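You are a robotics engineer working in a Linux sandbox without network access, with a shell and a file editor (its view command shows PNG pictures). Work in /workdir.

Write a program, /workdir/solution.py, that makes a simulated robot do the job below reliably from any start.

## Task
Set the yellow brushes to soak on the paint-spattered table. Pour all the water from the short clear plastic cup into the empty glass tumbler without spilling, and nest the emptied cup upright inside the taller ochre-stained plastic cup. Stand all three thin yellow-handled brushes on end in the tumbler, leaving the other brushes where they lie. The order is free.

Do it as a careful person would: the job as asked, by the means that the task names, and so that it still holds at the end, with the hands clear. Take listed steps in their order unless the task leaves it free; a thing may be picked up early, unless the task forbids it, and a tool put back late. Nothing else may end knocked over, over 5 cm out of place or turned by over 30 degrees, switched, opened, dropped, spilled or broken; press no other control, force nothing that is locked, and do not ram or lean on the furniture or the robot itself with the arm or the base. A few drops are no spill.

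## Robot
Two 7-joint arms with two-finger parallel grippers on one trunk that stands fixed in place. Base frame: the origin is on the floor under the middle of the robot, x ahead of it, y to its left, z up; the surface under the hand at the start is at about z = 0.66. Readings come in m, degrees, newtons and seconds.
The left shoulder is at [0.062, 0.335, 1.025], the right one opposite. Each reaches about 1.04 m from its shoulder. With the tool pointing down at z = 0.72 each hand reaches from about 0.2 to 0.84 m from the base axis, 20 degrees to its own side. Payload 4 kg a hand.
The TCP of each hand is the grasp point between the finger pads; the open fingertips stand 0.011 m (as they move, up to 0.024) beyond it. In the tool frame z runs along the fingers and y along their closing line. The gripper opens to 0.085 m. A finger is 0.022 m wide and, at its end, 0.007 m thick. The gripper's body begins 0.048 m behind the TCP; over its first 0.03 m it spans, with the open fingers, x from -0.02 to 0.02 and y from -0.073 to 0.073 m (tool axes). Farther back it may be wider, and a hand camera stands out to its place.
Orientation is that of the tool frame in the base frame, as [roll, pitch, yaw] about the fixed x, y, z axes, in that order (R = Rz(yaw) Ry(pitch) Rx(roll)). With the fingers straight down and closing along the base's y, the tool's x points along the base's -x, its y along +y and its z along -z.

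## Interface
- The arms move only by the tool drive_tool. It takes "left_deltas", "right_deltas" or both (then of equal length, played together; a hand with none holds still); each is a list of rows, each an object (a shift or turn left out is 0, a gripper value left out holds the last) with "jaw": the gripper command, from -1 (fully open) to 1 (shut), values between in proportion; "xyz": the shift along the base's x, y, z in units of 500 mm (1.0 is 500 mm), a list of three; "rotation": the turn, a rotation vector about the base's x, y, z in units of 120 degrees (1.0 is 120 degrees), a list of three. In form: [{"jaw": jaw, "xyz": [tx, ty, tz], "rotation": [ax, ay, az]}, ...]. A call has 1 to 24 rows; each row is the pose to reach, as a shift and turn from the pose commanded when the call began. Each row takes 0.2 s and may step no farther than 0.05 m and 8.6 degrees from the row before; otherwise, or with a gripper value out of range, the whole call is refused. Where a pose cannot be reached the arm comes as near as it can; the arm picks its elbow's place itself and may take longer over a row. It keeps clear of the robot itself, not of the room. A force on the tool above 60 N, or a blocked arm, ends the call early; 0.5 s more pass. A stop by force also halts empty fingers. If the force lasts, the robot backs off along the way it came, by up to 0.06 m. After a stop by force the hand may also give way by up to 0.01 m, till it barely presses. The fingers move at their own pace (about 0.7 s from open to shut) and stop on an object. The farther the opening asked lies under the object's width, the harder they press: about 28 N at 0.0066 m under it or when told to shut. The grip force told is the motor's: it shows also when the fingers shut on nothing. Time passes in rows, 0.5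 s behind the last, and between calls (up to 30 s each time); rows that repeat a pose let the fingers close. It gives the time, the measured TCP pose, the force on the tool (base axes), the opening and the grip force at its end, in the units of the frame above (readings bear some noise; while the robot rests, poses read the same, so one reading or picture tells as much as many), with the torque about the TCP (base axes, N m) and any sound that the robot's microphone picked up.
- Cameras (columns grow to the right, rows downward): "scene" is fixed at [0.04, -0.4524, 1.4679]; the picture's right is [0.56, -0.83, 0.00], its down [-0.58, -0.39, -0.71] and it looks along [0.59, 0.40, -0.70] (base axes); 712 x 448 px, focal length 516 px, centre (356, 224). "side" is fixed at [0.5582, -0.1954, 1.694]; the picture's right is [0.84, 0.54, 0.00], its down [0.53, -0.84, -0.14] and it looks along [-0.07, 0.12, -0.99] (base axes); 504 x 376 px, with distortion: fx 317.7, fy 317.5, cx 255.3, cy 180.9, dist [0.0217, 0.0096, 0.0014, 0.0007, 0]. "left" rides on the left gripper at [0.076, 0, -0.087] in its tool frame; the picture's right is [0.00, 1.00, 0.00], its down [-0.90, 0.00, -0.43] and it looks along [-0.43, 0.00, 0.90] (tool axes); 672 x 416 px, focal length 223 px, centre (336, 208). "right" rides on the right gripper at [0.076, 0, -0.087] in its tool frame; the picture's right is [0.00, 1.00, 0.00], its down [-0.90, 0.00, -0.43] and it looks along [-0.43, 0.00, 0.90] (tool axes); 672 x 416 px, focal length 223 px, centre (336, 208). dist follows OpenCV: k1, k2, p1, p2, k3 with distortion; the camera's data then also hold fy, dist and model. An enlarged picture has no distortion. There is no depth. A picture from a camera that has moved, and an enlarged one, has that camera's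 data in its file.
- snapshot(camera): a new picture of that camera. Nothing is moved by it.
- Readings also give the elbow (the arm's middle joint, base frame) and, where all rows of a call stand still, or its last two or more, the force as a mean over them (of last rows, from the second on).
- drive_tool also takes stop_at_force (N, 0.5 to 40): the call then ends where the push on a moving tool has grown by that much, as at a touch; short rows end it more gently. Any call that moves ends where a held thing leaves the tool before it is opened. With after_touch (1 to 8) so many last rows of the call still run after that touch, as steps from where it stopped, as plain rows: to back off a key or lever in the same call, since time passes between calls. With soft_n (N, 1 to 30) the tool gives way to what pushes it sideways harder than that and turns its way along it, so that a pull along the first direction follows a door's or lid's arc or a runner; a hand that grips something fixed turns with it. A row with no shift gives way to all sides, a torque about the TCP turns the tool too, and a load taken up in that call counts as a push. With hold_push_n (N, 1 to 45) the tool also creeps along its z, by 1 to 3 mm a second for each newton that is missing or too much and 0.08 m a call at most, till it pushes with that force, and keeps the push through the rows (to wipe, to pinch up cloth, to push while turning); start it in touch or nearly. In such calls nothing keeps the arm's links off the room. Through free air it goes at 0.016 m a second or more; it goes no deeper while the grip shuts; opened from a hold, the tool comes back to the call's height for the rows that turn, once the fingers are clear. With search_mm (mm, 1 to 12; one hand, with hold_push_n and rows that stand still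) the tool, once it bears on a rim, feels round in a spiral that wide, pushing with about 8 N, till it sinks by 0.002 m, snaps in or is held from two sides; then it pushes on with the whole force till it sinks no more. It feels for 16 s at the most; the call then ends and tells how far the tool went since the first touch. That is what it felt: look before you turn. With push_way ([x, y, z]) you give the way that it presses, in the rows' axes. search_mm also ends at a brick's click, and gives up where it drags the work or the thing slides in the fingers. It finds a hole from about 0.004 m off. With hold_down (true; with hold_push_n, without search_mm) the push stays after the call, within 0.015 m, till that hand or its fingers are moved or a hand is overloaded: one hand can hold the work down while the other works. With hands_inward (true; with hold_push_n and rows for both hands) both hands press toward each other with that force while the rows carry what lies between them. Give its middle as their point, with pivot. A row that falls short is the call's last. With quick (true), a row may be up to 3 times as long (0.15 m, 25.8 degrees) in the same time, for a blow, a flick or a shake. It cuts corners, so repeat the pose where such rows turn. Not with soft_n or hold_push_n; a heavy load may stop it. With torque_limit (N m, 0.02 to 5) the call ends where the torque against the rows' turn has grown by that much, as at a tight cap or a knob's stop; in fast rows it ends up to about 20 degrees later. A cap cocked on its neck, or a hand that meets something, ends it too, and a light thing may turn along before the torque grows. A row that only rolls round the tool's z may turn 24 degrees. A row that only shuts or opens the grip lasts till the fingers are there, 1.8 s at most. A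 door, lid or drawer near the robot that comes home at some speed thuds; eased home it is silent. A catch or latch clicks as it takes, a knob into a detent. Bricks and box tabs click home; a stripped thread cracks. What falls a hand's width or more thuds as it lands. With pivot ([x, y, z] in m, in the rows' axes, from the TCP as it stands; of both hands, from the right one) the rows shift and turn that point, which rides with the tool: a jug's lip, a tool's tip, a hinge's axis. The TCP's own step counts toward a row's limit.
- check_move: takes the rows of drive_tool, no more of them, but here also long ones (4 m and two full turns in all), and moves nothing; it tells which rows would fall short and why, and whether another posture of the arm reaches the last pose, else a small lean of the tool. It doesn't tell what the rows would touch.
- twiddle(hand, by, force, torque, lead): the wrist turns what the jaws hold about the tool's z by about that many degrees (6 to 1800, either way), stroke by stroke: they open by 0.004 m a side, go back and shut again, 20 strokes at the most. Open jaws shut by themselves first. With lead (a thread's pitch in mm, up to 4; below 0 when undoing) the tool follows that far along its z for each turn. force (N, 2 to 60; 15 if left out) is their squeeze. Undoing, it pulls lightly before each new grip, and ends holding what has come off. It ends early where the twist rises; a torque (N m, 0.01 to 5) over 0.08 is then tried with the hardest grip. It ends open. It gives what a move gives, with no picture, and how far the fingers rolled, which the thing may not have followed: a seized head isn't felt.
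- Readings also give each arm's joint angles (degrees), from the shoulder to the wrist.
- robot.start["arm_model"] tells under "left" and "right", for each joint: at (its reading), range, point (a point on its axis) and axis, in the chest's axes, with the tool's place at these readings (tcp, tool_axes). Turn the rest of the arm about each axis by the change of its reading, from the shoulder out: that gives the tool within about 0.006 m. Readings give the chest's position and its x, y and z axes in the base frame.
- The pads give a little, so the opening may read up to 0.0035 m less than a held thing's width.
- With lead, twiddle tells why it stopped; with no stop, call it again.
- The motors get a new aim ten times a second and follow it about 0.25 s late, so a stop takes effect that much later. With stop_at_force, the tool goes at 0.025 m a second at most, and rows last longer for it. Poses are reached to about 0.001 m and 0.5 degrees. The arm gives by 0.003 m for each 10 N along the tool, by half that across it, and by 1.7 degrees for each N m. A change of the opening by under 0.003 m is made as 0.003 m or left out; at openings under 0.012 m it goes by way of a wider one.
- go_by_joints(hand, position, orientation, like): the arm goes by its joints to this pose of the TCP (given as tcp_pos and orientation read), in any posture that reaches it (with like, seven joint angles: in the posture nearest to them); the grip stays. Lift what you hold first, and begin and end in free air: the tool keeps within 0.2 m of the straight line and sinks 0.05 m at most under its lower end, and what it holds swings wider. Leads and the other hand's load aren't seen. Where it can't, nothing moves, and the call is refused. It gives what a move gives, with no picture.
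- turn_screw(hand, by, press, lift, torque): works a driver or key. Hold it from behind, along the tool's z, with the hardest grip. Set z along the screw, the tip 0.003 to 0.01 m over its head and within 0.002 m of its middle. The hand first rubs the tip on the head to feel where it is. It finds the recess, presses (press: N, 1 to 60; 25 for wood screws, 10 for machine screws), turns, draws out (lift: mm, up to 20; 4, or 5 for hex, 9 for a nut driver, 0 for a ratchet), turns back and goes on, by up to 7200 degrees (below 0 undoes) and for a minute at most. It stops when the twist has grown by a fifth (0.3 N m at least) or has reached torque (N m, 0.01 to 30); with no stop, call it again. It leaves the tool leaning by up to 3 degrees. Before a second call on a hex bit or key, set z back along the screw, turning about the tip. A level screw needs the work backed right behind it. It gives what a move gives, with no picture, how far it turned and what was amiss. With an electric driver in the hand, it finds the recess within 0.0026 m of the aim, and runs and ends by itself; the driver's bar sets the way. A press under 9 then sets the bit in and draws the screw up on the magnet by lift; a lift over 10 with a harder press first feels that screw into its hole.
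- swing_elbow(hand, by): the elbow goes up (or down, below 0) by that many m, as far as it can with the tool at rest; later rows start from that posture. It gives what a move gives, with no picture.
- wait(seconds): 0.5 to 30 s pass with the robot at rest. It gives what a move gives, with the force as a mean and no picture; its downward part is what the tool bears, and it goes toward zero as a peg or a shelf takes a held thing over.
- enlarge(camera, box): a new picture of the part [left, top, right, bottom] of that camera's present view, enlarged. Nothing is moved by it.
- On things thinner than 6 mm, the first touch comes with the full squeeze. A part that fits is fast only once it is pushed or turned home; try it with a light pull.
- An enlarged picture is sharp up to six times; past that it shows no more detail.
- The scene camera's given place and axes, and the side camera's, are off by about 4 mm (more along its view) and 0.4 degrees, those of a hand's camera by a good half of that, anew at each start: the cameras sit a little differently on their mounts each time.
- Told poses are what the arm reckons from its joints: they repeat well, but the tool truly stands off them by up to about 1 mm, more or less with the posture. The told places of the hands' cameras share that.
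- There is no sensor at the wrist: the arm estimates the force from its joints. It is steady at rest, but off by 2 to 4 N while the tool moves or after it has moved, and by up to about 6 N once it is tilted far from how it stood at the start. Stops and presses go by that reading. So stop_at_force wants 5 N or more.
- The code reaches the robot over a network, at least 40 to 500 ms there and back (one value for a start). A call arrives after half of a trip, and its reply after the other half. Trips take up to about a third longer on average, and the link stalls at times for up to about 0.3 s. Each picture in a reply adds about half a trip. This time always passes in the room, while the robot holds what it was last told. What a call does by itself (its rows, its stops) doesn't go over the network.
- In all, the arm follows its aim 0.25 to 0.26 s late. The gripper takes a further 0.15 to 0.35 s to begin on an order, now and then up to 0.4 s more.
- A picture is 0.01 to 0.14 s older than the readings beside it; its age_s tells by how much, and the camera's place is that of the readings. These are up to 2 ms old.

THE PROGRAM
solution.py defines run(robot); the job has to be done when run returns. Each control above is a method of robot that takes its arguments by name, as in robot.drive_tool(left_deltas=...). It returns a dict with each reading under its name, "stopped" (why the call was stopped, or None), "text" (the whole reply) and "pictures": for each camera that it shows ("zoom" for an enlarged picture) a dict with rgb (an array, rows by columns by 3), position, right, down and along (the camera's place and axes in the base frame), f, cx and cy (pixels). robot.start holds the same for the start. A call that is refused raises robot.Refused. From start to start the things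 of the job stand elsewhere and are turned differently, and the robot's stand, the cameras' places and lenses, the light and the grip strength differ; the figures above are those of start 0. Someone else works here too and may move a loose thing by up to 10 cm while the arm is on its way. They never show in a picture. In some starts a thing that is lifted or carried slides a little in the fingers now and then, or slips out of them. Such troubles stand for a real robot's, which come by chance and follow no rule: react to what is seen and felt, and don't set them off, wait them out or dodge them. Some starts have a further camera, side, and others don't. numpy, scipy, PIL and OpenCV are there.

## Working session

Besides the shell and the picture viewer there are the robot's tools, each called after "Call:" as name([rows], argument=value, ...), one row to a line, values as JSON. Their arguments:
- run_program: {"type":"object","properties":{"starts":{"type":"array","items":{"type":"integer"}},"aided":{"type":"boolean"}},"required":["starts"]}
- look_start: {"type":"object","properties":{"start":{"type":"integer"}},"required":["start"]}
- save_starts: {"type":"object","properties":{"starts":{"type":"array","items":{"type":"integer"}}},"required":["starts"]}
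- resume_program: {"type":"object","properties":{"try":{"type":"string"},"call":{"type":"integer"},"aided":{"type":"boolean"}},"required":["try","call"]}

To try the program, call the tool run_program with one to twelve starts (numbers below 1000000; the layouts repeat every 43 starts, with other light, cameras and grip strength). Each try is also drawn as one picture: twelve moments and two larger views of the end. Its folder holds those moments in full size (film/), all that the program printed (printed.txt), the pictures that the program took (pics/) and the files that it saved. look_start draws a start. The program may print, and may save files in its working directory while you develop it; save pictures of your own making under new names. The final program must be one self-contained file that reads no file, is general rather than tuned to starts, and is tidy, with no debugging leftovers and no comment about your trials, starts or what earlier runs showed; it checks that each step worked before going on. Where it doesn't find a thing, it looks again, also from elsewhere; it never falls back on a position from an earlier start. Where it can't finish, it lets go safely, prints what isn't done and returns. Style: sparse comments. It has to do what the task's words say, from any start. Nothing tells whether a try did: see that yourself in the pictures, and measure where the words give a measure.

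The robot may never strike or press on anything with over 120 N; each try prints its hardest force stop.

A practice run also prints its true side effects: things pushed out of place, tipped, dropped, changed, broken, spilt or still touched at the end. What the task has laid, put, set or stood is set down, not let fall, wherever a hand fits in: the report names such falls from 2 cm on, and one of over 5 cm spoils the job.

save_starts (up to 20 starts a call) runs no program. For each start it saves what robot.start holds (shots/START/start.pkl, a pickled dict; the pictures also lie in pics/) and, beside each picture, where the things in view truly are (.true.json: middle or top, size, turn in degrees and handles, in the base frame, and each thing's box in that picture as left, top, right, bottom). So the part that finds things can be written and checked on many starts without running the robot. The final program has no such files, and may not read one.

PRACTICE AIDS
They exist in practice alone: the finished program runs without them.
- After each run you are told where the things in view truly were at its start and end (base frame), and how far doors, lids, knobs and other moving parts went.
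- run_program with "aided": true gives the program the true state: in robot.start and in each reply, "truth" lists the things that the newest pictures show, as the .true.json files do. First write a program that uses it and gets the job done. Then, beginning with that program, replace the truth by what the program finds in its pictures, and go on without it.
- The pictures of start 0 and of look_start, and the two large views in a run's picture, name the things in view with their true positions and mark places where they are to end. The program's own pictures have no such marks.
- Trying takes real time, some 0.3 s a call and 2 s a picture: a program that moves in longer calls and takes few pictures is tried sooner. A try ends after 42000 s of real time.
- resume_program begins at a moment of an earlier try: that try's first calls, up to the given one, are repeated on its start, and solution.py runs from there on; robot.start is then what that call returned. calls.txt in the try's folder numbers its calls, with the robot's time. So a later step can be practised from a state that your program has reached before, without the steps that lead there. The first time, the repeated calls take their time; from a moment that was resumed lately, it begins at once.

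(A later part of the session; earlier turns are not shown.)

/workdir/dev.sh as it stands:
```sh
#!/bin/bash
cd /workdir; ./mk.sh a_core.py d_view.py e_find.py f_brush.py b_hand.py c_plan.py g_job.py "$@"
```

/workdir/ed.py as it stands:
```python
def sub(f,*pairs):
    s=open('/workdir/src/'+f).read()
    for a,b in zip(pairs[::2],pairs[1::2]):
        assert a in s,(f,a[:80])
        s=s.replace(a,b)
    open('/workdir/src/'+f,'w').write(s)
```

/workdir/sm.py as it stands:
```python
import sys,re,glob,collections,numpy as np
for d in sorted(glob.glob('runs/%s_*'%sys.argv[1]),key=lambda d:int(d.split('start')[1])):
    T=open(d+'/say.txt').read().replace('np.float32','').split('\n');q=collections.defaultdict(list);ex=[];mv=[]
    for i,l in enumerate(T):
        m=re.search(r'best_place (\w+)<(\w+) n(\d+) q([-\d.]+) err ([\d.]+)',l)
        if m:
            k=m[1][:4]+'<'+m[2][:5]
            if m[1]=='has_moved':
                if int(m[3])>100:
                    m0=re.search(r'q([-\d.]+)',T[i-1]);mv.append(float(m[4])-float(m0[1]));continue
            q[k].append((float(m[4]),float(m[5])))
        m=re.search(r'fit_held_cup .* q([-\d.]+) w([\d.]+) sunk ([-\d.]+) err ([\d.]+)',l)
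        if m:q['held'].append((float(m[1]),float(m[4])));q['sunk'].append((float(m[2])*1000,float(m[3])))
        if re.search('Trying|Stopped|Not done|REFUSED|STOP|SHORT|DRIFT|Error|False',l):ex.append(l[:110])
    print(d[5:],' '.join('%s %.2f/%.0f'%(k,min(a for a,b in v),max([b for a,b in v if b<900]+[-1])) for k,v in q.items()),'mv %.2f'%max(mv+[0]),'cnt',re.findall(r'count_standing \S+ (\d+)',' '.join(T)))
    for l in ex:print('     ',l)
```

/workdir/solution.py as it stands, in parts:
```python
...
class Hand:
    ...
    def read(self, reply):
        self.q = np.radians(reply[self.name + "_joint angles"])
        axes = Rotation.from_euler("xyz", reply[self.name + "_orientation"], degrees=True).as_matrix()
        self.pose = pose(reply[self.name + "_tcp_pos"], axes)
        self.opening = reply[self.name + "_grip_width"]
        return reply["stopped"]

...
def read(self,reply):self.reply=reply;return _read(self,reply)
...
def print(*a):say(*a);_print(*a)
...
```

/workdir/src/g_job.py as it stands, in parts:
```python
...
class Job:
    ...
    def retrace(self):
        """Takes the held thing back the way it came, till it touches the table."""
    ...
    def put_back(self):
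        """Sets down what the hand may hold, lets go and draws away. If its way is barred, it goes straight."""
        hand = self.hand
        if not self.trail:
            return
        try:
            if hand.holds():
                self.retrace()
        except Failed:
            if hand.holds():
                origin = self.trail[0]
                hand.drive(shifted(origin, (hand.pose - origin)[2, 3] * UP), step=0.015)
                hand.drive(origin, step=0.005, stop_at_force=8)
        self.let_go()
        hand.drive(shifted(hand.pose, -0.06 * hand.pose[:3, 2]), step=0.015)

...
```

Call:
run_program(starts=[44,45,47,56,57,58,59,60,61,62,63,65], aided=true)

```text
start 44: the program ran to its end; ended at 455 s after 245 calls; force stops 0; side effects: none; picture: runs/035_start44/film.png
truly, at the start (base frame, m): plastic water cup middle [0.622, -0.127, 0.699], turned -135.0 degrees; brush glass middle [0.561, -0.047, 0.71], turned -82.0 degrees; ochre-stained cup middle [0.675, -0.315, 0.796], turned -135.0 degrees; fine brush middle [0.409, -0.044, 0.663], turned -140.0 degrees; fine brush middle [0.407, -0.138, 0.663], turned -135.0 degrees; fine brush middle [0.488, -0.216, 0.663], turned 17.0 degrees; waterfall panel middle [0.536, -0.487, 1.274], turned -135.0 degrees; pale lily slat middle [0.636, 0.296, 0.981], turned -45.0 degrees; grape slat middle [0.699, 0.233, 0.98], turned -45.0 degrees; square-headed lily slat middle [0.576, 0.356, 0.982], turned -45.0 degrees; coppered lily slat middle [0.518, 0.413, 0.979], turned -45.0 degrees; water lily slat middle [0.462, 0.469, 0.979], turned -45.0 degrees; oval painted panel middle [0.798, -0.223, 1.15], turned -135.0 degrees; paint rag middle [0.558, 0.087, 0.678], its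 own corners [[0.489, 0.135, 0.658], [0.566, 0.02, 0.662], [0.615, 0.035, 0.664], [0.547, 0.152, 0.661]], 35% lying open; fine brush middle [0.709, -0.181, 0.849], turned 32.0 degrees
truly, at the end (base frame, m): plastic water cup middle [0.676, -0.315, 0.8], turned -136.0 degrees; brush glass middle [0.561, -0.047, 0.71], turned -82.0 degrees; ochre-stained cup middle [0.676, -0.315, 0.796], turned -136.0 degrees; fine brush middle [0.603, -0.051, 0.782], turned 178.0 degrees; fine brush middle [0.58, -0.049, 0.757], turned 159.0 degrees; fine brush middle [0.564, -0.037, 0.748], turned -137.0 degrees; grape slat middle [0.699, 0.233, 0.98], turned -45.0 degrees; square-headed lily slat middle [0.576, 0.356, 0.982], turned -45.0 degrees; fine brush middle [0.709, -0.181, 0.849], turned 32.0 degrees; pale lily slat middle [0.636, 0.296, 0.981], turned -45.0 degrees; oval painted panel middle [0.798, -0.223, 1.15], turned -135.0 degrees; picture card middle [0.747, -0.155, 0.845], turned -135.0 degrees; coppered lily slat middle [0.518, 0.413, 0.979], turned -45.0 degrees; water lily slat middle [0.462, 0.469, 0.979], turned -45.0 degrees; wicker basket middle [0.745, -0.163, 0.792], turned -133.0 degrees; fine brush middle [0.801, -0.2, 0.849], turned 44.0 degrees
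Done: pouring the water
Done: nesting the cup
Done: standing the brushes

start 45: the program ran to its end; ended at 432 s after 254 calls; force stops 0; side effects: none; picture: runs/035_start45/film.png
truly, at the start (base frame, m): plastic water cup middle [0.622, -0.127, 0.699], turned -135.0 degrees; brush glass middle [0.559, -0.035, 0.71], turned -135.0 degrees; ochre-stained cup middle [0.675, -0.315, 0.796], turned -135.0 degrees; fine brush middle [0.433, -0.06, 0.663], turned 38.0 degrees; fine brush middle [0.407, -0.138, 0.663], turned -135.0 degrees; fine brush middle [0.496, -0.185, 0.663], turned 18.0 degrees; waterfall panel middle [0.536, -0.487, 1.274], turned -135.0 degrees; pale lily slat middle [0.636, 0.296, 0.981], turned -45.0 degrees; grape slat middle [0.699, 0.233, 0.98], turned -45.0 degrees; square-headed lily slat middle [0.576, 0.356, 0.982], turned -45.0 degrees; dark green pot lid middle [0.512, -0.402, 0.736], turned -137.0 degrees; red ochre pot lid middle [0.554, -0.36, 0.736], turned -134.0 degrees; fine brush middle [0.591, -0.347, 0.742], turned 50.0 degrees; round painted panel middle [0.434, -0.598, 0.82], turned -135.0 degrees; burnt umber pot lid middle [0.554, -0.444, 0.736], turned -134.0 degrees; violet pot lid middle [0.596, -0.318, 0.736], turned -136.0 degrees
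truly, at the end (base frame, m): plastic water cup middle [0.676, -0.314, 0.8], turned -169.0 degrees; brush glass middle [0.559, -0.035, 0.71], turned -135.0 degrees; ochre-stained cup middle [0.676, -0.314, 0.796], turned -139.0 degrees; fine brush middle [0.572, 0.005, 0.782], turned -106.0 degrees; fine brush middle [0.584, -0.034, 0.755], turned -155.0 degrees; fine brush middle [0.573, -0.049, 0.744], turned 162.0 degrees; grape slat middle [0.699, 0.233, 0.98], turned -45.0 degrees; square-headed lily slat middle [0.576, 0.356, 0.982], turned -45.0 degrees; fine brush middle [0.709, -0.181, 0.849], turned 32.0 degrees; pale lily slat middle [0.636, 0.296, 0.981], turned -45.0 degrees; oval painted panel middle [0.798, -0.223, 1.15], turned -135.0 degrees; picture card middle [0.747, -0.155, 0.845], turned -135.0 degrees; coppered lily slat middle [0.518, 0.413, 0.979], turned -45.0 degrees; water lily slat middle [0.462, 0.469, 0.979], turned -45.0 degrees; wicker basket middle [0.745, -0.163, 0.792], turned -133.0 degrees; fine brush middle [0.801, -0.2, 0.849], turned 44.0 degrees
Done: pouring the water
Done: nesting the cup
Done: standing the brushes

start 47: the program ran to its end; ended at 386 s after 269 calls; force stops 0; side effects: none; picture: runs/035_start47/film.png
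truly, at the start (base frame, m): plastic water cup middle [0.63, -0.114, 0.699], turned 138.0 degrees; brush glass middle [0.559, -0.035, 0.71], turned -135.0 degrees; ochre-stained cup middle [0.675, -0.315, 0.796], turned -135.0 degrees; fine brush middle [0.368, -0.085, 0.663], turned -135.0 degrees; fine brush middle [0.398, -0.101, 0.663], turned 49.0 degrees; fine brush middle [0.453, -0.184, 0.663], turned -135.0 degrees; waterfall panel middle [0.536, -0.487, 1.274], turned -135.0 degrees; pale lily slat middle [0.636, 0.296, 0.981], turned -45.0 degrees; grape slat middle [0.699, 0.233, 0.98], turned -45.0 degrees; square-headed lily slat middle [0.576, 0.356, 0.982], turned -45.0 degrees; coppered lily slat middle [0.518, 0.413, 0.979], turned -45.0 degrees; oval painted panel middle [0.798, -0.223, 1.15], turned -135.0 degrees; dark green pot lid middle [0.512, -0.402, 0.736], turned -137.0 degrees; round painted panel middle [0.434, -0.598, 0.82], turned -135.0 degrees; water lily slat middle [0.462, 0.469, 0.979], turned -45.0 degrees; red ochre pot lid middle [0.554, -0.36, 0.736], turned -134.0 degrees
truly, at the end (base frame, m): plastic water cup middle [0.675, -0.313, 0.8], turned 135.0 degrees; brush glass middle [0.559, -0.035, 0.71], turned -135.0 degrees; ochre-stained cup middle [0.675, -0.313, 0.796], turned -135.0 degrees; fine brush middle [0.573, 0.004, 0.782], turned -108.0 degrees; fine brush middle [0.574, -0.026, 0.757], turned -139.0 degrees; fine brush middle [0.567, -0.054, 0.745], turned 149.0 degrees; grape slat middle [0.699, 0.233, 0.98], turned -45.0 degrees; square-headed lily slat middle [0.576, 0.356, 0.982], turned -45.0 degrees; fine brush middle [0.709, -0.181, 0.849], turned 32.0 degrees; pale lily slat middle [0.636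, 0.296, 0.981], turned -45.0 degrees; oval painted panel middle [0.798, -0.223, 1.15], turned -135.0 degrees; picture card middle [0.747, -0.155, 0.845], turned -135.0 degrees; coppered lily slat middle [0.518, 0.413, 0.979], turned -45.0 degrees; water lily slat middle [0.462, 0.469, 0.979], turned -45.0 degrees; wicker basket middle [0.745, -0.163, 0.792], turned -133.0 degrees; fine brush middle [0.801, -0.2, 0.849], turned 44.0 degrees
Trying again: a brush isn't where it was
Done: pouring the water
Done: nesting the cup
Done: standing the brushes

start 56: the program ran to its end; ended at 450 s after 306 calls; force stops 0; side effects: none; picture: runs/035_start56/film.png
truly, at the start (base frame, m): plastic water cup middle [0.587, -0.163, 0.699], turned -135.0 degrees; brush glass middle [0.509, -0.093, 0.71], turned -137.0 degrees; ochre-stained cup middle [0.64, -0.35, 0.796], turned -135.0 degrees; fine brush middle [0.372, -0.076, 0.663], turned -124.0 degrees; fine brush middle [0.371, -0.173, 0.663], turned -135.0 degrees; fine brush middle [0.407, -0.241, 0.663], turned -154.0 degrees; waterfall panel middle [0.5, -0.522, 1.274], turned -135.0 degrees; grape slat middle [0.663, 0.198, 0.98], turned -45.0 degrees; pale lily slat middle [0.601, 0.261, 0.981], turned -45.0 degrees; square-headed lily slat middle [0.541, 0.321, 0.982], turned -45.0 degrees; oval painted panel middle [0.763, -0.258, 1.15], turned -135.0 degrees; coppered lily slat middle [0.483, 0.378, 0.979], turned -45.0 degrees; dark green pot lid middle [0.476, -0.437, 0.736], turned -137.0 degrees; round painted panel middle [0.399, -0.634, 0.82], turned -135.0 degrees; red ochre pot lid middle [0.519, -0.395, 0.736], turned -134.0 degrees; burnt umber pot lid middle [0.519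, -0.479, 0.736], turned -134.0 degrees
truly, at the end (base frame, m): plastic water cup middle [0.64, -0.349, 0.806], turned 171.0 degrees; brush glass middle [0.509, -0.093, 0.71], turned -137.0 degrees; ochre-stained cup middle [0.64, -0.35, 0.796], turned -135.0 degrees; fine brush middle [0.543, -0.068, 0.782], turned -148.0 degrees; fine brush middle [0.535, -0.096, 0.756], turned 170.0 degrees; fine brush middle [0.507, -0.114, 0.744], turned 117.0 degrees; oval painted panel middle [0.763, -0.258, 1.15], turned -135.0 degrees; fine brush middle [0.674, -0.216, 0.849], turned 32.0 degrees; grape slat middle [0.663, 0.198, 0.98], turned -45.0 degrees; square-headed lily slat middle [0.541, 0.321, 0.982], turned -45.0 degrees; picture card middle [0.711, -0.191, 0.845], turned -135.0 degrees; coppered lily slat middle [0.483, 0.378, 0.979], turned -45.0 degrees; pale lily slat middle [0.601, 0.261, 0.981], turned -45.0 degrees; water lily slat middle [0.427, 0.434, 0.979], turned -45.0 degrees; fine brush middle [0.766, -0.235, 0.849], turned 44.0 degrees; wicker basket middle [0.71, -0.198, 0.792], turned -133.0 degrees
Trying again: stopped (right hand): the held thing left the tool; the commanded pose is now the measured one
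Trying again: stopped in row 7 (right hand): the held thing left the tool; the commanded pose is now the measured one
Done: pouring the water
Done: nesting the cup
Done: standing the brushes

start 57: the program ran to its end; ended at 382 s after 251 calls; force stops 0; side effects: none; picture: runs/035_start57/film.png
truly, at the start (base frame, m): plastic water cup middle [0.622, -0.127, 0.699], turned -135.0 degrees; brush glass middle [0.569, -0.043, 0.71], turned -20.0 degrees; ochre-stained cup middle [0.675, -0.315, 0.796], turned -135.0 degrees; fine brush middle [0.367, -0.06, 0.663], turned 33.0 degrees; fine brush middle [0.377, -0.134, 0.663], turned -137.0 degrees; fine brush middle [0.454, -0.141, 0.663], turned 32.0 degrees; waterfall panel middle [0.536, -0.487, 1.274], turned -135.0 degrees; pale lily slat middle [0.636, 0.296, 0.981], turned -45.0 degrees; grape slat middle [0.699, 0.233, 0.98], turned -45.0 degrees; square-headed lily slat middle [0.576, 0.356, 0.982], turned -45.0 degrees; coppered lily slat middle [0.518, 0.413, 0.979], turned -45.0 degrees; round painted panel middle [0.434, -0.598, 0.82], turned -135.0 degrees; paint rag middle [0.558, 0.086, 0.678], its own corners [[0.489, 0.134, 0.658], [0.566, 0.02, 0.662], [0.615, 0.035, 0.664], [0.547, 0.151, 0.661]], 35% lying open; water lily slat middle [0.462, 0.469, 0.979], turned -45.0 degrees; oval painted panel middle [0.798, -0.223, 1.15], turned -135.0 degrees; dark green pot lid middle [0.512, -0.402, 0.736], turned -137.0 degrees
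truly, at the end (base frame, m): plastic water cup middle [0.675, -0.315, 0.8], turned -139.0 degrees; brush glass middle [0.569, -0.043, 0.71], turned -20.0 degrees; ochre-stained cup middle [0.675, -0.315, 0.796], turned -139.0 degrees; fine brush middle [0.6, -0.072, 0.782], turned 142.0 degrees; fine brush middle [0.584, -0.023, 0.754], turned -122.0 degrees; fine brush middle [0.576, -0.042, 0.749], turned -174.0 degrees; square-headed lily slat middle [0.576, 0.356, 0.982], turned -45.0 degrees; coppered lily slat middle [0.518, 0.413, 0.979], turned -45.0 degrees; pale lily slat middle [0.636, 0.296, 0.981], turned -45.0 degrees; water lily slat middle [0.462, 0.469, 0.979], turned -45.0 degrees; fine brush middle [0.709, -0.181, 0.849], turned 32.0 degrees; grape slat middle [0.699, 0.233, 0.98], turned -45.0 degrees; picture card middle [0.747, -0.156, 0.845], turned -135.0 degrees; laurel slat middle [0.407, 0.524, 0.976], turned -45.0 degrees; oval painted panel middle [0.798, -0.223, 1.15], turned -135.0 degrees; paint rag middle [0.558, 0.086, 0.678], its own corners [[0.489, 0.134, 0.658], [0.566, 0.02, 0.662], [0.615, 0.035, 0.664], [0.547, 0.151, 0.661]], 35% lying open
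Done: pouring the water
Done: nesting the cup
Done: standing the brushes

start 58: the program ran to its end; ended at 360 s after 247 calls; force stops 0; side effects: none; picture: runs/035_start58/film.png
truly, at the start (base frame, m): plastic water cup middle [0.63, -0.081, 0.699], turned 56.0 degrees; brush glass middle [0.525, -0.03, 0.71], turned -170.0 degrees; ochre-stained cup middle [0.675, -0.315, 0.796], turned -135.0 degrees; fine brush middle [0.359, -0.09, 0.663], turned 46.0 degrees; fine brush middle [0.407, -0.138, 0.663], turned -135.0 degrees; fine brush middle [0.406, -0.168, 0.663], turned -136.0 degrees; waterfall panel middle [0.536, -0.487, 1.274], turned -135.0 degrees; oval painted panel middle [0.798, -0.223, 1.15], turned -135.0 degrees; dark green pot lid middle [0.512, -0.402, 0.736], turned -137.0 degrees; red ochre pot lid middle [0.554, -0.36, 0.736], turned -134.0 degrees; fine brush middle [0.591, -0.347, 0.742], turned 50.0 degrees; violet pot lid middle [0.596, -0.318, 0.736], turned -136.0 degrees; fine brush middle [0.709, -0.181, 0.849], turned 32.0 degrees; fine brush middle [0.601, -0.399, 0.742], turned 51.0 degrees; burnt umber pot lid middle [0.554, -0.444, 0.736], turned -134.0 degrees; crimson pot lid middle [0.596, -0.402, 0.736], turned -135.0 degrees
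truly, at the end (base frame, m): plastic water cup middle [0.675, -0.314, 0.807], turned 23.0 degrees; brush glass middle [0.525, -0.03, 0.71], turned -170.0 degrees; ochre-stained cup middle [0.675, -0.314, 0.796], turned -135.0 degrees; fine brush middle [0.538, 0.01, 0.782], turned -104.0 degrees; fine brush middle [0.55, -0.033, 0.755], turned -165.0 degrees; fine brush middle [0.538, -0.034, 0.746], turned 177.0 degrees; grape slat middle [0.699, 0.233, 0.98], turned -45.0 degrees; fine brush middle [0.709, -0.181, 0.849], turned 32.0 degrees; pale lily slat middle [0.636, 0.296, 0.981], turned -45.0 degrees; oval painted panel middle [0.798, -0.223, 1.15], turned -135.0 degrees; picture card middle [0.747, -0.155, 0.845], turned -135.0 degrees; square-headed lily slat middle [0.576, 0.356, 0.982], turned -45.0 degrees; coppered lily slat middle [0.518, 0.413, 0.979], turned -45.0 degrees; wicker basket middle [0.745, -0.163, 0.792], turned -133.0 degrees; fine brush middle [0.801, -0.2, 0.849], turned 44.0 degrees; paint rag middle [0.558, 0.087, 0.678], its own corners [[0.489, 0.135, 0.658], [0.566, 0.02, 0.662], [0.615, 0.035, 0.664], [0.547, 0.152, 0.661]], 35% lying open
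Done: pouring the water
Done: nesting the cup
Done: standing the brushes

start 59: the program ran to its end; ended at 412 s after 241 calls; force stops 0; side effects: none; picture: runs/035_start59/film.png
truly, at the start (base frame, m): plastic water cup middle [0.626, -0.095, 0.699], turned 55.0 degrees; brush glass middle [0.559, -0.035, 0.71], turned -135.0 degrees; ochre-stained cup middle [0.675, -0.315, 0.796], turned -135.0 degrees; fine brush middle [0.363, -0.079, 0.663], turned 30.0 degrees; fine brush middle [0.391, -0.153, 0.663], turned 36.0 degrees; fine brush middle [0.475, -0.153, 0.663], turned 55.0 degrees; waterfall panel middle [0.536, -0.487, 1.274], turned -135.0 degrees; pale lily slat middle [0.636, 0.296, 0.981], turned -45.0 degrees; grape slat middle [0.699, 0.233, 0.98], turned -45.0 degrees; square-headed lily slat middle [0.576, 0.356, 0.982], turned -45.0 degrees; coppered lily slat middle [0.518, 0.413, 0.979], turned -45.0 degrees; water lily slat middle [0.462, 0.469, 0.979], turned -45.0 degrees; paint rag middle [0.558, 0.086, 0.678], its own corners [[0.489, 0.134, 0.658], [0.566, 0.02, 0.662], [0.615, 0.035, 0.664], [0.547, 0.151, 0.661]], 35% lying open; laurel slat middle [0.407, 0.524, 0.976], turned -45.0 degrees; rinsing mug middle [0.66, 0.08, 0.696], turned 90.0 degrees; fine brush middle [0.709, -0.181, 0.849], turned 32.0 degrees
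truly, at the end (base frame, m): plastic water cup middle [0.675, -0.314, 0.808], turned 25.0 degrees; brush glass middle [0.559, -0.035, 0.71], turned -135.0 degrees; ochre-stained cup middle [0.675, -0.315, 0.796], turned -135.0 degrees; fine brush middle [0.601, -0.04, 0.782], turned 174.0 degrees; fine brush middle [0.572, -0.027, 0.758], turned -144.0 degrees; fine brush middle [0.555, -0.056, 0.745], turned 119.0 degrees; square-headed lily slat middle [0.576, 0.356, 0.982], turned -45.0 degrees; coppered lily slat middle [0.518, 0.413, 0.979], turned -45.0 degrees; grape slat middle [0.699, 0.233, 0.98], turned -45.0 degrees; pale lily slat middle [0.636, 0.296, 0.981], turned -45.0 degrees; water lily slat middle [0.462, 0.469, 0.979], turned -45.0 degrees; fine brush middle [0.709, -0.181, 0.849], turned 32.0 degrees; picture card middle [0.747, -0.156, 0.845], turned -135.0 degrees; oval painted panel middle [0.798, -0.223, 1.15], turned -135.0 degrees; laurel slat middle [0.407, 0.524, 0.976], turned -45.0 degrees; paint rag middle [0.558, 0.086, 0.678], its own corners [[0.489, 0.134, 0.658], [0.566, 0.02, 0.662], [0.615, 0.035, 0.664], [0.547, 0.151, 0.661]], 35% lying open
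Done: pouring the water
Done: nesting the cup
Done: standing the brushes

start 60: the program ran to its end; ended at 417 s after 297 calls; force stops 0; side effects: none; picture: runs/035_start60/film.png
truly, at the start (base frame, m): plastic water cup middle [0.639, -0.083, 0.699], turned -124.0 degrees; brush glass middle [0.534, -0.033, 0.71], turned 180.0 degrees; ochre-stained cup middle [0.675, -0.315, 0.796], turned -135.0 degrees; fine brush middle [0.38, -0.045, 0.663], turned -127.0 degrees; fine brush middle [0.407, -0.138, 0.663], turned -135.0 degrees; fine brush middle [0.479, -0.183, 0.663], turned -99.0 degrees; waterfall panel middle [0.536, -0.487, 1.274], turned -135.0 degrees; pale lily slat middle [0.636, 0.296, 0.981], turned -45.0 degrees; grape slat middle [0.699, 0.233, 0.98], turned -45.0 degrees; square-headed lily slat middle [0.576, 0.356, 0.982], turned -45.0 degrees; oval painted panel middle [0.798, -0.223, 1.15], turned -135.0 degrees; fine brush middle [0.709, -0.181, 0.849], turned 32.0 degrees; red ochre pot lid middle [0.554, -0.36, 0.736], turned -134.0 degrees; dark green pot lid middle [0.512, -0.402, 0.736], turned -137.0 degrees; fine brush middle [0.591, -0.347, 0.742], turned 50.0 degrees; violet pot lid middle [0.596, -0.318, 0.736], turned -136.0 degrees
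truly, at the end (base frame, m): plastic water cup middle [0.676, -0.314, 0.805], turned 170.0 degrees; brush glass middle [0.534, -0.033, 0.71], turned 180.0 degrees; ochre-stained cup middle [0.675, -0.314, 0.796], turned -135.0 degrees; fine brush middle [0.543, 0.008, 0.782], turned -102.0 degrees; fine brush middle [0.56, -0.036, 0.755], turned -163.0 degrees; fine brush middle [0.547, -0.047, 0.744], turned 160.0 degrees; square-headed lily slat middle [0.576, 0.356, 0.982], turned -45.0 degrees; grape slat middle [0.699, 0.233, 0.98], turned -45.0 degrees; pale lily slat middle [0.636, 0.296, 0.981], turned -45.0 degrees; coppered lily slat middle [0.518, 0.413, 0.979], turned -45.0 degrees; fine brush middle [0.709, -0.181, 0.849], turned 32.0 degrees; picture card middle [0.747, -0.155, 0.845], turned -135.0 degrees; oval painted panel middle [0.798, -0.223, 1.15], turned -135.0 degrees; water lily slat middle [0.462, 0.469, 0.979], turned -45.0 degrees; paint rag middle [0.558, 0.087, 0.678], its own corners [[0.489, 0.135, 0.658], [0.566, 0.02, 0.662], [0.615, 0.035, 0.664], [0.547, 0.152, 0.661]], 35% lying open; wicker basket middle [0.745, -0.163, 0.792], turned -133.0 degrees
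Trying again: stopped in row 7 (right hand): the held thing left the tool; the commanded pose is now the measured one
Trying again: stopped in row 5 (right hand): the held thing left the tool; the commanded pose is now the measured one
Done: pouring the water
Done: nesting the cup
Done: standing the brushes

start 61: the program ran to its end; ended at 386 s after 276 calls; force stops 0; side effects: none; picture: runs/035_start61/film.png
truly, at the start (base frame, m): plastic water cup middle [0.646, -0.088, 0.699], turned 133.0 degrees; brush glass middle [0.529, -0.035, 0.71], turned -180.0 degrees; ochre-stained cup middle [0.675, -0.315, 0.796], turned -135.0 degrees; fine brush middle [0.376, -0.041, 0.663], turned 53.0 degrees; fine brush middle [0.407, -0.138, 0.663], turned -135.0 degrees; fine brush middle [0.499, -0.196, 0.663], turned 4.0 degrees; waterfall panel middle [0.536, -0.487, 1.274], turned -135.0 degrees; grape slat middle [0.699, 0.233, 0.98], turned -45.0 degrees; pale lily slat middle [0.636, 0.296, 0.981], turned -45.0 degrees; round painted panel middle [0.434, -0.598, 0.82], turned -135.0 degrees; oval painted panel middle [0.798, -0.223, 1.15], turned -135.0 degrees; square-headed lily slat middle [0.576, 0.356, 0.982], turned -45.0 degrees; dark green pot lid middle [0.512, -0.402, 0.736], turned -137.0 degrees; burnt umber pot lid middle [0.554, -0.444, 0.736], turned -134.0 degrees; red ochre pot lid middle [0.554, -0.36, 0.736], turned -134.0 degrees; fine brush middle [0.601, -0.399, 0.742], turned 51.0 degrees
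truly, at the end (base frame, m): plastic water cup middle [0.675, -0.314, 0.8], turned 75.0 degrees; brush glass middle [0.529, -0.035, 0.71], turned -180.0 degrees; ochre-stained cup middle [0.675, -0.314, 0.796], turned -135.0 degrees; fine brush middle [0.572, -0.035, 0.782], turned -180.0 degrees; fine brush middle [0.546, -0.03, 0.757], turned -158.0 degrees; fine brush middle [0.528, -0.056, 0.745], turned 122.0 degrees; square-headed lily slat middle [0.576, 0.356, 0.982], turned -45.0 degrees; grape slat middle [0.699, 0.233, 0.98], turned -45.0 degrees; pale lily slat middle [0.636, 0.296, 0.981], turned -45.0 degrees; coppered lily slat middle [0.518, 0.413, 0.979], turned -45.0 degrees; fine brush middle [0.709, -0.181, 0.849], turned 32.0 degrees; picture card middle [0.747, -0.155, 0.845], turned -135.0 degrees; oval painted panel middle [0.798, -0.223, 1.15], turned -135.0 degrees; water lily slat middle [0.462, 0.469, 0.979], turned -45.0 degrees; paint rag middle [0.558, 0.087, 0.678], its own corners [[0.489, 0.135, 0.658], [0.566, 0.02, 0.662], [0.615, 0.035, 0.664], [0.547, 0.152, 0.661]], 35% lying open; wicker basket middle [0.745, -0.163, 0.792], turned -133.0 degrees
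Trying again: stopped in row 5 (right hand): the held thing left the tool; the commanded pose is now the measured one
Done: pouring the water
Done: nesting the cup
Done: standing the brushes

start 62: the program ran to its end; ended at 369 s after 251 calls; force stops 0; side effects: none; picture: runs/035_start62/film.png
truly, at the start (base frame, m): plastic water cup middle [0.612, -0.184, 0.699], turned -140.0 degrees; brush glass middle [0.559, -0.106, 0.71], turned -135.0 degrees; ochre-stained cup middle [0.675, -0.385, 0.796], turned -135.0 degrees; fine brush middle [0.368, -0.156, 0.663], turned -135.0 degrees; fine brush middle [0.437, -0.195, 0.663], turned 31.0 degrees; fine brush middle [0.453, -0.255, 0.663], turned -135.0 degrees; waterfall panel middle [0.536, -0.558, 1.274], turned -135.0 degrees; grape slat middle [0.699, 0.163, 0.98], turned -45.0 degrees; pale lily slat middle [0.636, 0.225, 0.981], turned -45.0 degrees; square-headed lily slat middle [0.576, 0.285, 0.982], turned -45.0 degrees; coppered lily slat middle [0.518, 0.343, 0.979], turned -45.0 degrees; oval painted panel middle [0.798, -0.294, 1.15], turned -135.0 degrees; dark green pot lid middle [0.512, -0.473, 0.736], turned -137.0 degrees; red ochre pot lid middle [0.554, -0.43, 0.736], turned -134.0 degrees; water lily slat middle [0.462, 0.398, 0.979], turned -45.0 degrees; fine brush middle [0.591, -0.418, 0.742], turned 50.0 degrees
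truly, at the end (base frame, m): plastic water cup middle [0.675, -0.385, 0.806], turned 172.0 degrees; brush glass middle [0.559, -0.106, 0.71], turned -135.0 degrees; ochre-stained cup middle [0.675, -0.386, 0.796], turned -135.0 degrees; fine brush middle [0.601, -0.11, 0.782], turned 171.0 degrees; fine brush middle [0.575, -0.098, 0.757], turned -157.0 degrees; fine brush middle [0.573, -0.109, 0.748], turned -149.0 degrees; oval painted panel middle [0.798, -0.294, 1.15], turned -135.0 degrees; fine brush middle [0.709, -0.252, 0.849], turned 32.0 degrees; grape slat middle [0.699, 0.163, 0.98], turned -45.0 degrees; picture card middle [0.747, -0.226, 0.845], turned -135.0 degrees; square-headed lily slat middle [0.576, 0.285, 0.982], turned -45.0 degrees; pale lily slat middle [0.636, 0.225, 0.981], turned -45.0 degrees; coppered lily slat middle [0.518, 0.343, 0.979], turned -45.0 degrees; fine brush middle [0.801, -0.271, 0.849], turned 44.0 degrees; wicker basket middle [0.745, -0.234, 0.792], turned -133.0 degrees; water lily slat middle [0.462, 0.398, 0.979], turned -45.0 degrees
Done: pouring the water
Done: nesting the cup
Done: standing the brushes

start 63: the program ran to its end; ended at 450 s after 290 calls; force stops 0; side effects: none; picture: runs/035_start63/film.png
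truly, at the start (base frame, m): plastic water cup middle [0.614, -0.104, 0.699], turned -154.0 degrees; brush glass middle [0.536, -0.025, 0.71], turned -7.0 degrees; ochre-stained cup middle [0.675, -0.315, 0.796], turned -135.0 degrees; fine brush middle [0.368, -0.085, 0.663], turned -135.0 degrees; fine brush middle [0.407, -0.148, 0.663], turned -146.0 degrees; fine brush middle [0.455, -0.165, 0.663], turned -142.0 degrees; waterfall panel middle [0.536, -0.487, 1.274], turned -135.0 degrees; dark green pot lid middle [0.512, -0.402, 0.736], turned -137.0 degrees; red ochre pot lid middle [0.554, -0.36, 0.736], turned -134.0 degrees; fine brush middle [0.591, -0.347, 0.742], turned 50.0 degrees; violet pot lid middle [0.596, -0.318, 0.736], turned -136.0 degrees; oval painted panel middle [0.798, -0.223, 1.15], turned -135.0 degrees; burnt umber pot lid middle [0.554, -0.444, 0.736], turned -134.0 degrees; fine brush middle [0.601, -0.399, 0.742], turned 51.0 degrees; fine brush middle [0.709, -0.181, 0.849], turned 32.0 degrees; crimson pot lid middle [0.596, -0.402, 0.736], turned -135.0 degrees
truly, at the end (base frame, m): plastic water cup middle [0.675, -0.315, 0.8], turned 165.0 degrees; brush glass middle [0.536, -0.025, 0.71], turned -7.0 degrees; ochre-stained cup middle [0.675, -0.315, 0.796], turned -135.0 degrees; fine brush middle [0.553, 0.013, 0.782], turned -111.0 degrees; fine brush middle [0.559, -0.036, 0.755], turned 177.0 degrees; fine brush middle [0.546, -0.036, 0.746], turned 157.0 degrees; grape slat middle [0.699, 0.233, 0.98], turned -45.0 degrees; fine brush middle [0.709, -0.181, 0.849], turned 32.0 degrees; pale lily slat middle [0.636, 0.296, 0.981], turned -45.0 degrees; oval painted panel middle [0.798, -0.223, 1.15], turned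 -135.0 degrees; picture card middle [0.747, -0.155, 0.845], turned -135.0 degrees; square-headed lily slat middle [0.576, 0.356, 0.982], turned -45.0 degrees; coppered lily slat middle [0.518, 0.413, 0.979], turned -45.0 degrees; wicker basket middle [0.745, -0.163, 0.792], turned -133.0 degrees; fine brush middle [0.801, -0.2, 0.849], turned 44.0 degrees; paint rag middle [0.558, 0.087, 0.678], its own corners [[0.489, 0.135, 0.658], [0.566, 0.02, 0.662], [0.615, 0.035, 0.664], [0.547, 0.152, 0.661]], 35% lying open
Trying again: a brush isn't where it was
Trying again: stopped in row 6 (right hand): the held thing left the tool; the commanded pose is now the measured one
Done: pouring the water
Done: nesting the cup
Done: standing the brushes

start 65: the program ran to its end; ended at 473 s after 292 calls; force stops 0; side effects: none; picture: runs/035_start65/film.png
truly, at the start (base frame, m): plastic water cup middle [0.593, -0.257, 0.699], turned 129.0 degrees; brush glass middle [0.508, -0.161, 0.71], turned 114.0 degrees; ochre-stained cup middle [0.675, -0.456, 0.796], turned -135.0 degrees; fine brush middle [0.391, -0.169, 0.663], turned 40.0 degrees; fine brush middle [0.368, -0.252, 0.663], turned 48.0 degrees; fine brush middle [0.447, -0.308, 0.663], turned -126.0 degrees; waterfall panel middle [0.536, -0.628, 1.274], turned -135.0 degrees; pale lily slat middle [0.636, 0.155, 0.981], turned -45.0 degrees; square-headed lily slat middle [0.576, 0.215, 0.982], turned -45.0 degrees; grape slat middle [0.699, 0.092, 0.98], turned -45.0 degrees; coppered lily slat middle [0.518, 0.272, 0.979], turned -45.0 degrees; oval painted panel middle [0.798, -0.365, 1.15], turned -135.0 degrees; water lily slat middle [0.462, 0.328, 0.979], turned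 -45.0 degrees; fine brush middle [0.709, -0.322, 0.849], turned 32.0 degrees; dark green pot lid middle [0.512, -0.543, 0.736], turned -137.0 degrees; red ochre pot lid middle [0.554, -0.501, 0.736], turned -134.0 degrees
truly, at the end (base frame, m): plastic water cup middle [0.675, -0.456, 0.809], turned 63.0 degrees; brush glass middle [0.508, -0.161, 0.71], turned 114.0 degrees; ochre-stained cup middle [0.675, -0.456, 0.796], turned -135.0 degrees; fine brush middle [0.509, -0.118, 0.784], turned -89.0 degrees; fine brush middle [0.531, -0.155, 0.754], turned -154.0 degrees; fine brush middle [0.487, -0.157, 0.745], turned -45.0 degrees; oval painted panel middle [0.798, -0.365, 1.15], turned -135.0 degrees; fine brush middle [0.709, -0.322, 0.849], turned 32.0 degrees; picture card middle [0.747, -0.297, 0.845], turned -135.0 degrees; square-headed lily slat middle [0.576, 0.215, 0.982], turned -45.0 degrees; fine brush middle [0.801, -0.341, 0.849], turned 44.0 degrees; pale lily slat middle [0.636, 0.155, 0.981], turned -45.0 degrees; wicker basket middle [0.745, -0.304, 0.792], turned -133.0 degrees; coppered lily slat middle [0.518, 0.272, 0.979], turned -45.0 degrees; dark blue pot lid middle [0.692, -0.363, 0.736], turned -137.0 degrees; grape slat middle [0.699, 0.092, 0.98], turned -45.0 degrees
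Trying again: a brush isn't where it was
Trying again: a brush isn't where it was
Done: pouring the water
Done: nesting the cup
Done: standing the brushes
```

```bash
cd /workdir && python sm.py 035
```

```text
035_start44 loca<prepa 0.58/2 loca<pick_ 0.57/1 pick<empty 0.52/2 has_<pick_ 1.24/1 held 0.40/4 sunk 8.00/1 has_<bring 1.20/1 has_<nest 0.57/1 sees<empty 0.63/2 has_<surve 0.81/3 has_<stand 0.94/2 mv 0.00 cnt ['3']
      187 REFUSED go_by_joints it found no way there; nothing moved
035_start45 loca<prepa 0.56/1 loca<pick_ 0.56/1 pick<empty 0.52/2 has_<pick_ 1.13/0 held 0.39/3 sunk 7.50/3 has_<bring 1.05/0 has_<nest 0.46/2 sees<empty 0.64/3 has_<surve 0.72/1 has_<stand 0.75/1 mv 0.00 cnt ['3']
      263 REFUSED go_by_joints it found no way there; nothing moved
      333 REFUSED go_by_joints it found no way there; nothing moved
035_start47 loca<prepa 0.56/1 loca<pick_ 0.55/1 pick<empty 0.50/2 has_<pick_ 1.20/1 held 0.34/4 sunk 6.50/-0 has_<bring 1.17/0 has_<nest 0.51/2 sees<empty 0.63/3 has_<surve 0.80/2 has_<stand 0.82/1 mv 0.00 cnt ['3']
      144 REFUSED go_by_joints it found no way there; nothing moved
      280 REFUSED go_by_joints it found no way there; nothing moved
      329 confirm 0.167 0.125 False
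      331 Trying again: a brush isn't where it was
035_start56 loca<prepa 0.61/1 loca<pick_ 0.60/1 pick<empty 0.56/1 has_<pick_ 1.11/0 held 0.43/2 sunk 7.20/2 has_<bring 1.09/0 has_<nest 0.39/2 sees<empty 0.65/3 has_<surve 0.73/5 has_<stand 0.75/6 mv 0.01 cnt ['3']
      275 STOP go_by_joints stopped (right hand): the held thing left the tool; the commanded pose is now the measur
      282 Trying again: stopped (right hand): the held thing left the tool; the commanded pose is now the measured o
      316 STOP drive_tool stopped in row 7 (right hand): the held thing left the tool; the commanded pose is now the
      324 Trying again: stopped in row 7 (right hand): the held thing left the tool; the commanded pose is now the m
035_start57 loca<prepa 0.61/2 loca<pick_ 0.61/1 pick<empty 0.55/1 has_<pick_ 1.28/2 held 0.37/3 sunk 8.40/0 has_<bring 1.20/2 has_<nest 0.49/1 sees<empty 0.64/5 has_<surve 0.97/2 has_<stand 0.98/2 mv 0.00 cnt ['3']
      344 REFUSED go_by_joints it found no way there; nothing moved
      347 REFUSED go_by_joints it found no way there; nothing moved
      347 REFUSED go_by_joints it found no way there; nothing moved
035_start58 loca<prepa 0.60/1 loca<pick_ 0.61/0 pick<empty 0.57/2 has_<pick_ 1.11/1 held 0.34/3 sunk 8.30/0 has_<bring 1.03/1 has_<nest 0.58/2 sees<empty 0.66/2 has_<surve 0.85/1 has_<stand 0.87/1 mv 0.00 cnt ['3']
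      326 REFUSED go_by_joints it found no way there; nothing moved
      330 REFUSED go_by_joints it found no way there; nothing moved
035_start59 loca<prepa 0.63/1 loca<pick_ 0.62/0 pick<empty 0.56/1 has_<pick_ 1.12/2 held 0.40/3 sunk 8.40/2 has_<bring 1.12/1 has_<nest 0.56/1 sees<empty 0.62/3 has_<surve 0.89/3 has_<stand 0.93/2 mv 0.00 cnt ['3']
035_start60 loca<prepa 0.58/2 loca<pick_ 0.59/2 pick<empty 0.49/2 has_<pick_ 0.96/1 held 0.39/5 sunk 6.80/1 has_<bring 0.91/1 has_<nest 0.36/4 sees<empty 0.64/2 has_<surve 0.75/1 has_<stand 0.75/1 mv 0.00 cnt ['3']
      257 STOP drive_tool stopped in row 7 (right hand): the held thing left the tool; the commanded pose is now the
      264 Trying again: stopped in row 7 (right hand): the held thing left the tool; the commanded pose is now the m
      294 STOP drive_tool stopped in row 5 (right hand): the held thing left the tool; the commanded pose is now the
      301 Trying again: stopped in row 5 (right hand): the held thing left the tool; the commanded pose is now the m
035_start61 loca<prepa 0.59/2 loca<pick_ 0.57/1 pick<empty 0.55/1 has_<pick_ 1.13/2 held 0.40/2 sunk 8.50/2 has_<bring 1.10/2 has_<nest 0.54/2 sees<empty 0.63/3 has_<surve 0.82/2 has_<stand 0.90/5 mv 0.00 cnt ['3']
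      312 STOP drive_tool stopped in row 5 (right hand): the held thing left the tool; the commanded pose is now the
      319 Trying again: stopped in row 5 (right hand): the held thing left the tool; the commanded pose is now the m
035_start62 loca<prepa 0.52/2 loca<pick_ 0.55/1 pick<empty 0.40/3 has_<pick_ 1.20/1 held 0.47/4 sunk 9.20/-1 has_<bring 1.13/0 has_<nest 0.49/3 sees<empty 0.65/2 has_<surve 0.80/1 has_<stand 0.83/6 mv 0.00 cnt ['3']
      133 REFUSED go_by_joints it found no way there; nothing moved
035_start63 loca<prepa 0.58/2 loca<pick_ 0.59/2 pick<empty 0.55/2 has_<pick_ 1.19/1 held 0.34/4 sunk 7.30/0 has_<bring 1.13/2 has_<nest 0.56/1 sees<empty 0.64/3 has_<surve 0.94/2 has_<stand 0.92/2 mv 0.00 cnt ['5']
      270 confirm 0.193 0.125 False
      272 Trying again: a brush isn't where it was
      308 STOP drive_tool stopped in row 6 (right hand): the held thing left the tool; the commanded pose is now the
      316 Trying again: stopped in row 6 (right hand): the held thing left the tool; the commanded pose is now the m
035_start65 loca<prepa 0.51/2 loca<pick_ 0.50/1 pick<empty 0.41/2 has_<pick_ 1.27/1 held 0.37/3 sunk 8.00/0 has_<bring 1.25/1 has_<nest 0.45/3 sees<empty 0.66/1 has_<surve 0.84/2 has_<stand 0.86/2 mv 0.00 cnt ['3']
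      168 REFUSED go_by_joints it found no way there; nothing moved
      168 REFUSED go_by_joints it found no way there; nothing moved
      249 REFUSED go_by_joints it found no way there; nothing moved
      298 confirm 0.192 0.125 False
      300 Trying again: a brush isn't where it was
      395 confirm 0.168 0.125 False
      397 Trying again: a brush isn't where it was
```

View /workdir/runs/035_start65/film.png

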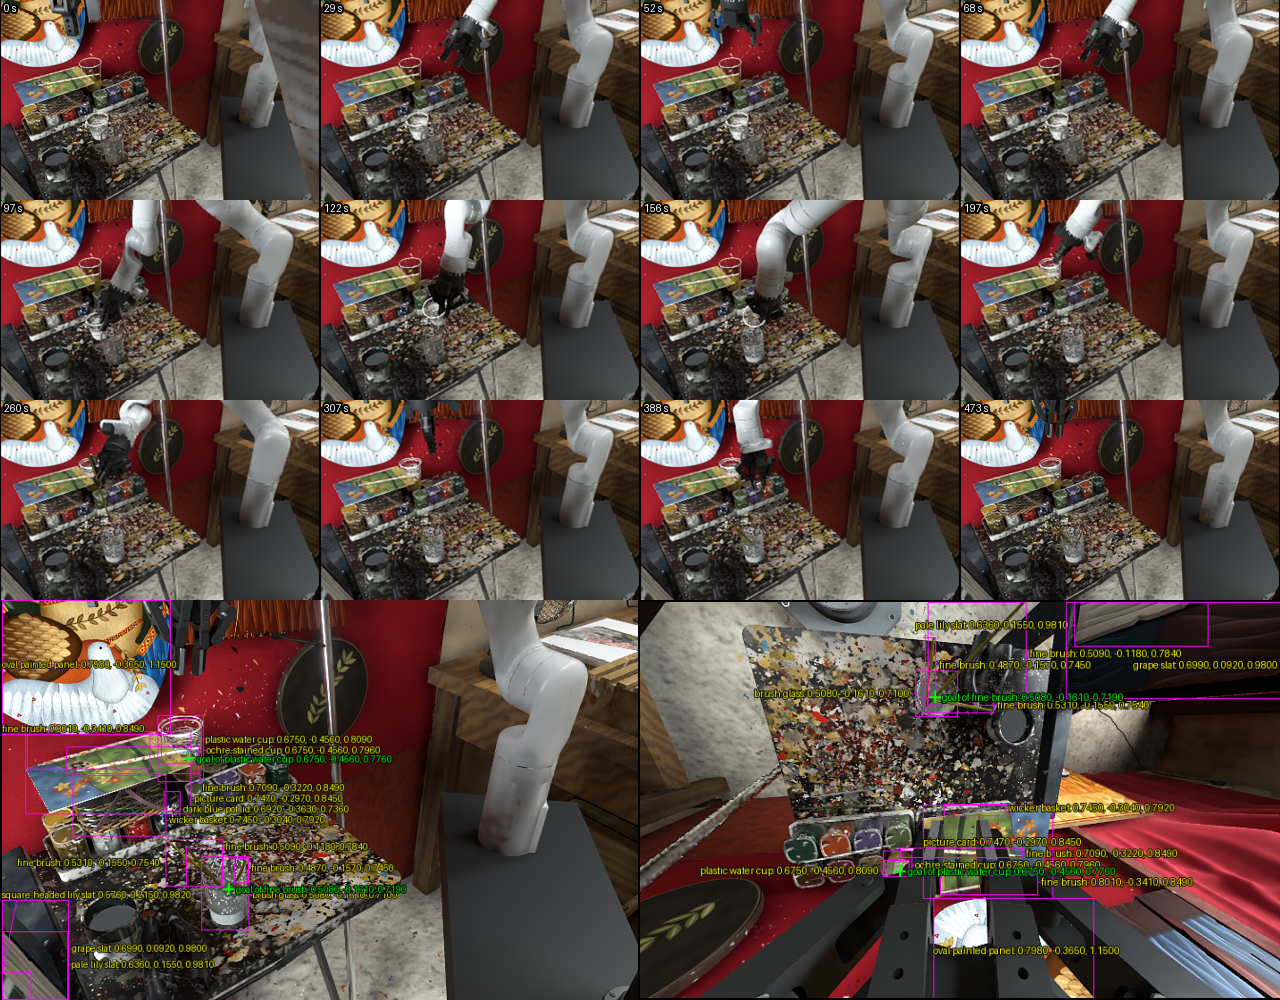

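```bash
cd /workdir && cp -r src src_bak3 && python - <<'E'
from ed import sub
sub('g_job.py', """                self.retrace()
        except Failed:""", """                self.retrace()
        except (Failed, self.robot.Refused):""")
E
./dev.sh && wc -l solution.py && awk 'length>120' solution.py | wc -l; python -m pyflakes solution.py 2>&1 | head; python - <<'E'
import ast,re,collections
s=open('/workdir/solution.py').read();t=ast.parse(s)
names=[n.name for n in ast.walk(t) if isinstance(n,(ast.FunctionDef,ast.ClassDef))]
names+=[x.id for n in t.body if isinstance(n,ast.Assign) for tt in n.targets for x in ast.walk(tt) if isinstance(x,ast.Name)]
for n in names:
    if len(re.findall(r'\b'+n+r'\b',s))<2:print('unused',n)
attrs=collections.Counter(n.attr for n in ast.walk(t) if isinstance(n,ast.Attribute) and isinstance(n.ctx,ast.Load))
for n in ast.walk(t):
    if isinstance(n,ast.Attribute) and isinstance(n.ctx,ast.Store) and not attrs[n.attr]:print('attr unused',n.attr)
for f in ast.walk(t):
    if isinstance(f,ast.FunctionDef):
        st={x.id for x in ast.walk(f) if isinstance(x,ast.Name) and isinstance(x.ctx,ast.Store)}|{a.arg for a in f.args.args}
        ld={x.id for x in ast.walk(f) if isinstance(x,ast.Name) and isinstance(x.ctx,ast.Load)}
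        if st-ld-{'_','self'}:print(f.name,st-ld-{'_','self'})
E
grep -n "#" solution.py | cut -c1-140; grep -n -i "truth\|pickle\|open(\|fake" solution.py
```

```text
1370 solution.py
0
python3.13: No module named pyflakes
unused run
15:# Vessels: foot radius, rim radius, height.
26:HEAD = 0.045  # bristles and ferrule
36:# ---------------------------------------------------------------- poses
92:# ---------------------------------------------------------------- shapes
162:        box(table, -0.005, 0.51, -0.48, -0.342, 0, 0.695),  # trays
163:        box(table, 0, 0.51, -0.48, -0.352, 0, 0.746),  # paint pots
164:        box(table, 0.286, 0.446, -0.44, -0.315, 0.739, 0.845),  # basket
165:        box(table, 0.256, 0.49, -0.455, -0.292, 0.842, 0.848),  # card
166:        rod(at(0.217, -0.34, 0.849), at(0.44, -0.39, 0.849), 0.005),  # brush on the card
167:        box(table, 0.365, 0.49, -0.145, 0.02, 0, 0.708),  # rag
168:        vessel(at(0.479, -0.145, TABLE_Z), (0.058, 0.058, 0.075)),  # mug
169:        box(table, -2, 2, -1, -0.479, 0, 3),  # wall
170:        box(table, -0.32, 0.19, -1, -0.44, 0.965, 3),  # panels
173:        rod(at(-0.045, -0.235, 0.5), at(-0.094, -0.404, 1.19), 0.025),  # maulstick
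174:        box(table, 0.53, 1, -1, 2, 0, 0.77),  # easel
177:        box(table, -2, -0.46, -1, 0.7, 0, 0.9),  # workbench
246:# ---------------------------------------------------------------- pictures
409:# ---------------------------------------------------------------- vessels
487:# ---------------------------------------------------------------- brushes
600:# ---------------------------------------------------------------- moving
615:        self.yard = None  # the space low over the table, where a load is best carried
832:# ---------------------------------------------------------------- the cup's motions
866:# ---------------------------------------------------------------- the brushes' motions
892:# ---------------------------------------------------------------- the job
896:# Camera places, each with its target, in the table's frame.
911:        self.places = {}  # feet of the vessels that stand
912:        self.standing = []  # (way, length) of the brushes in the tumbler
913:        self.doubted = []  # tips of the brushes that seemed to have been moved
914:        self.repeats = 0  # how often the present step has failed again
915:        self.held = None  # the tool's pose in the frame of what it holds
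916:        self.pinched = None  # that pose as the cup was taken
917:        self.trail = []  # tool poses on the way that the held thing came
921:    # ------------------------------------------------------------ seeing
1029:    # ------------------------------------------------------------ holding
1077:    # ------------------------------------------------------------ the cup
1147:        # The pads close up as the bead slides toward their ends.
1237:    # ------------------------------------------------------------ the brushes
```

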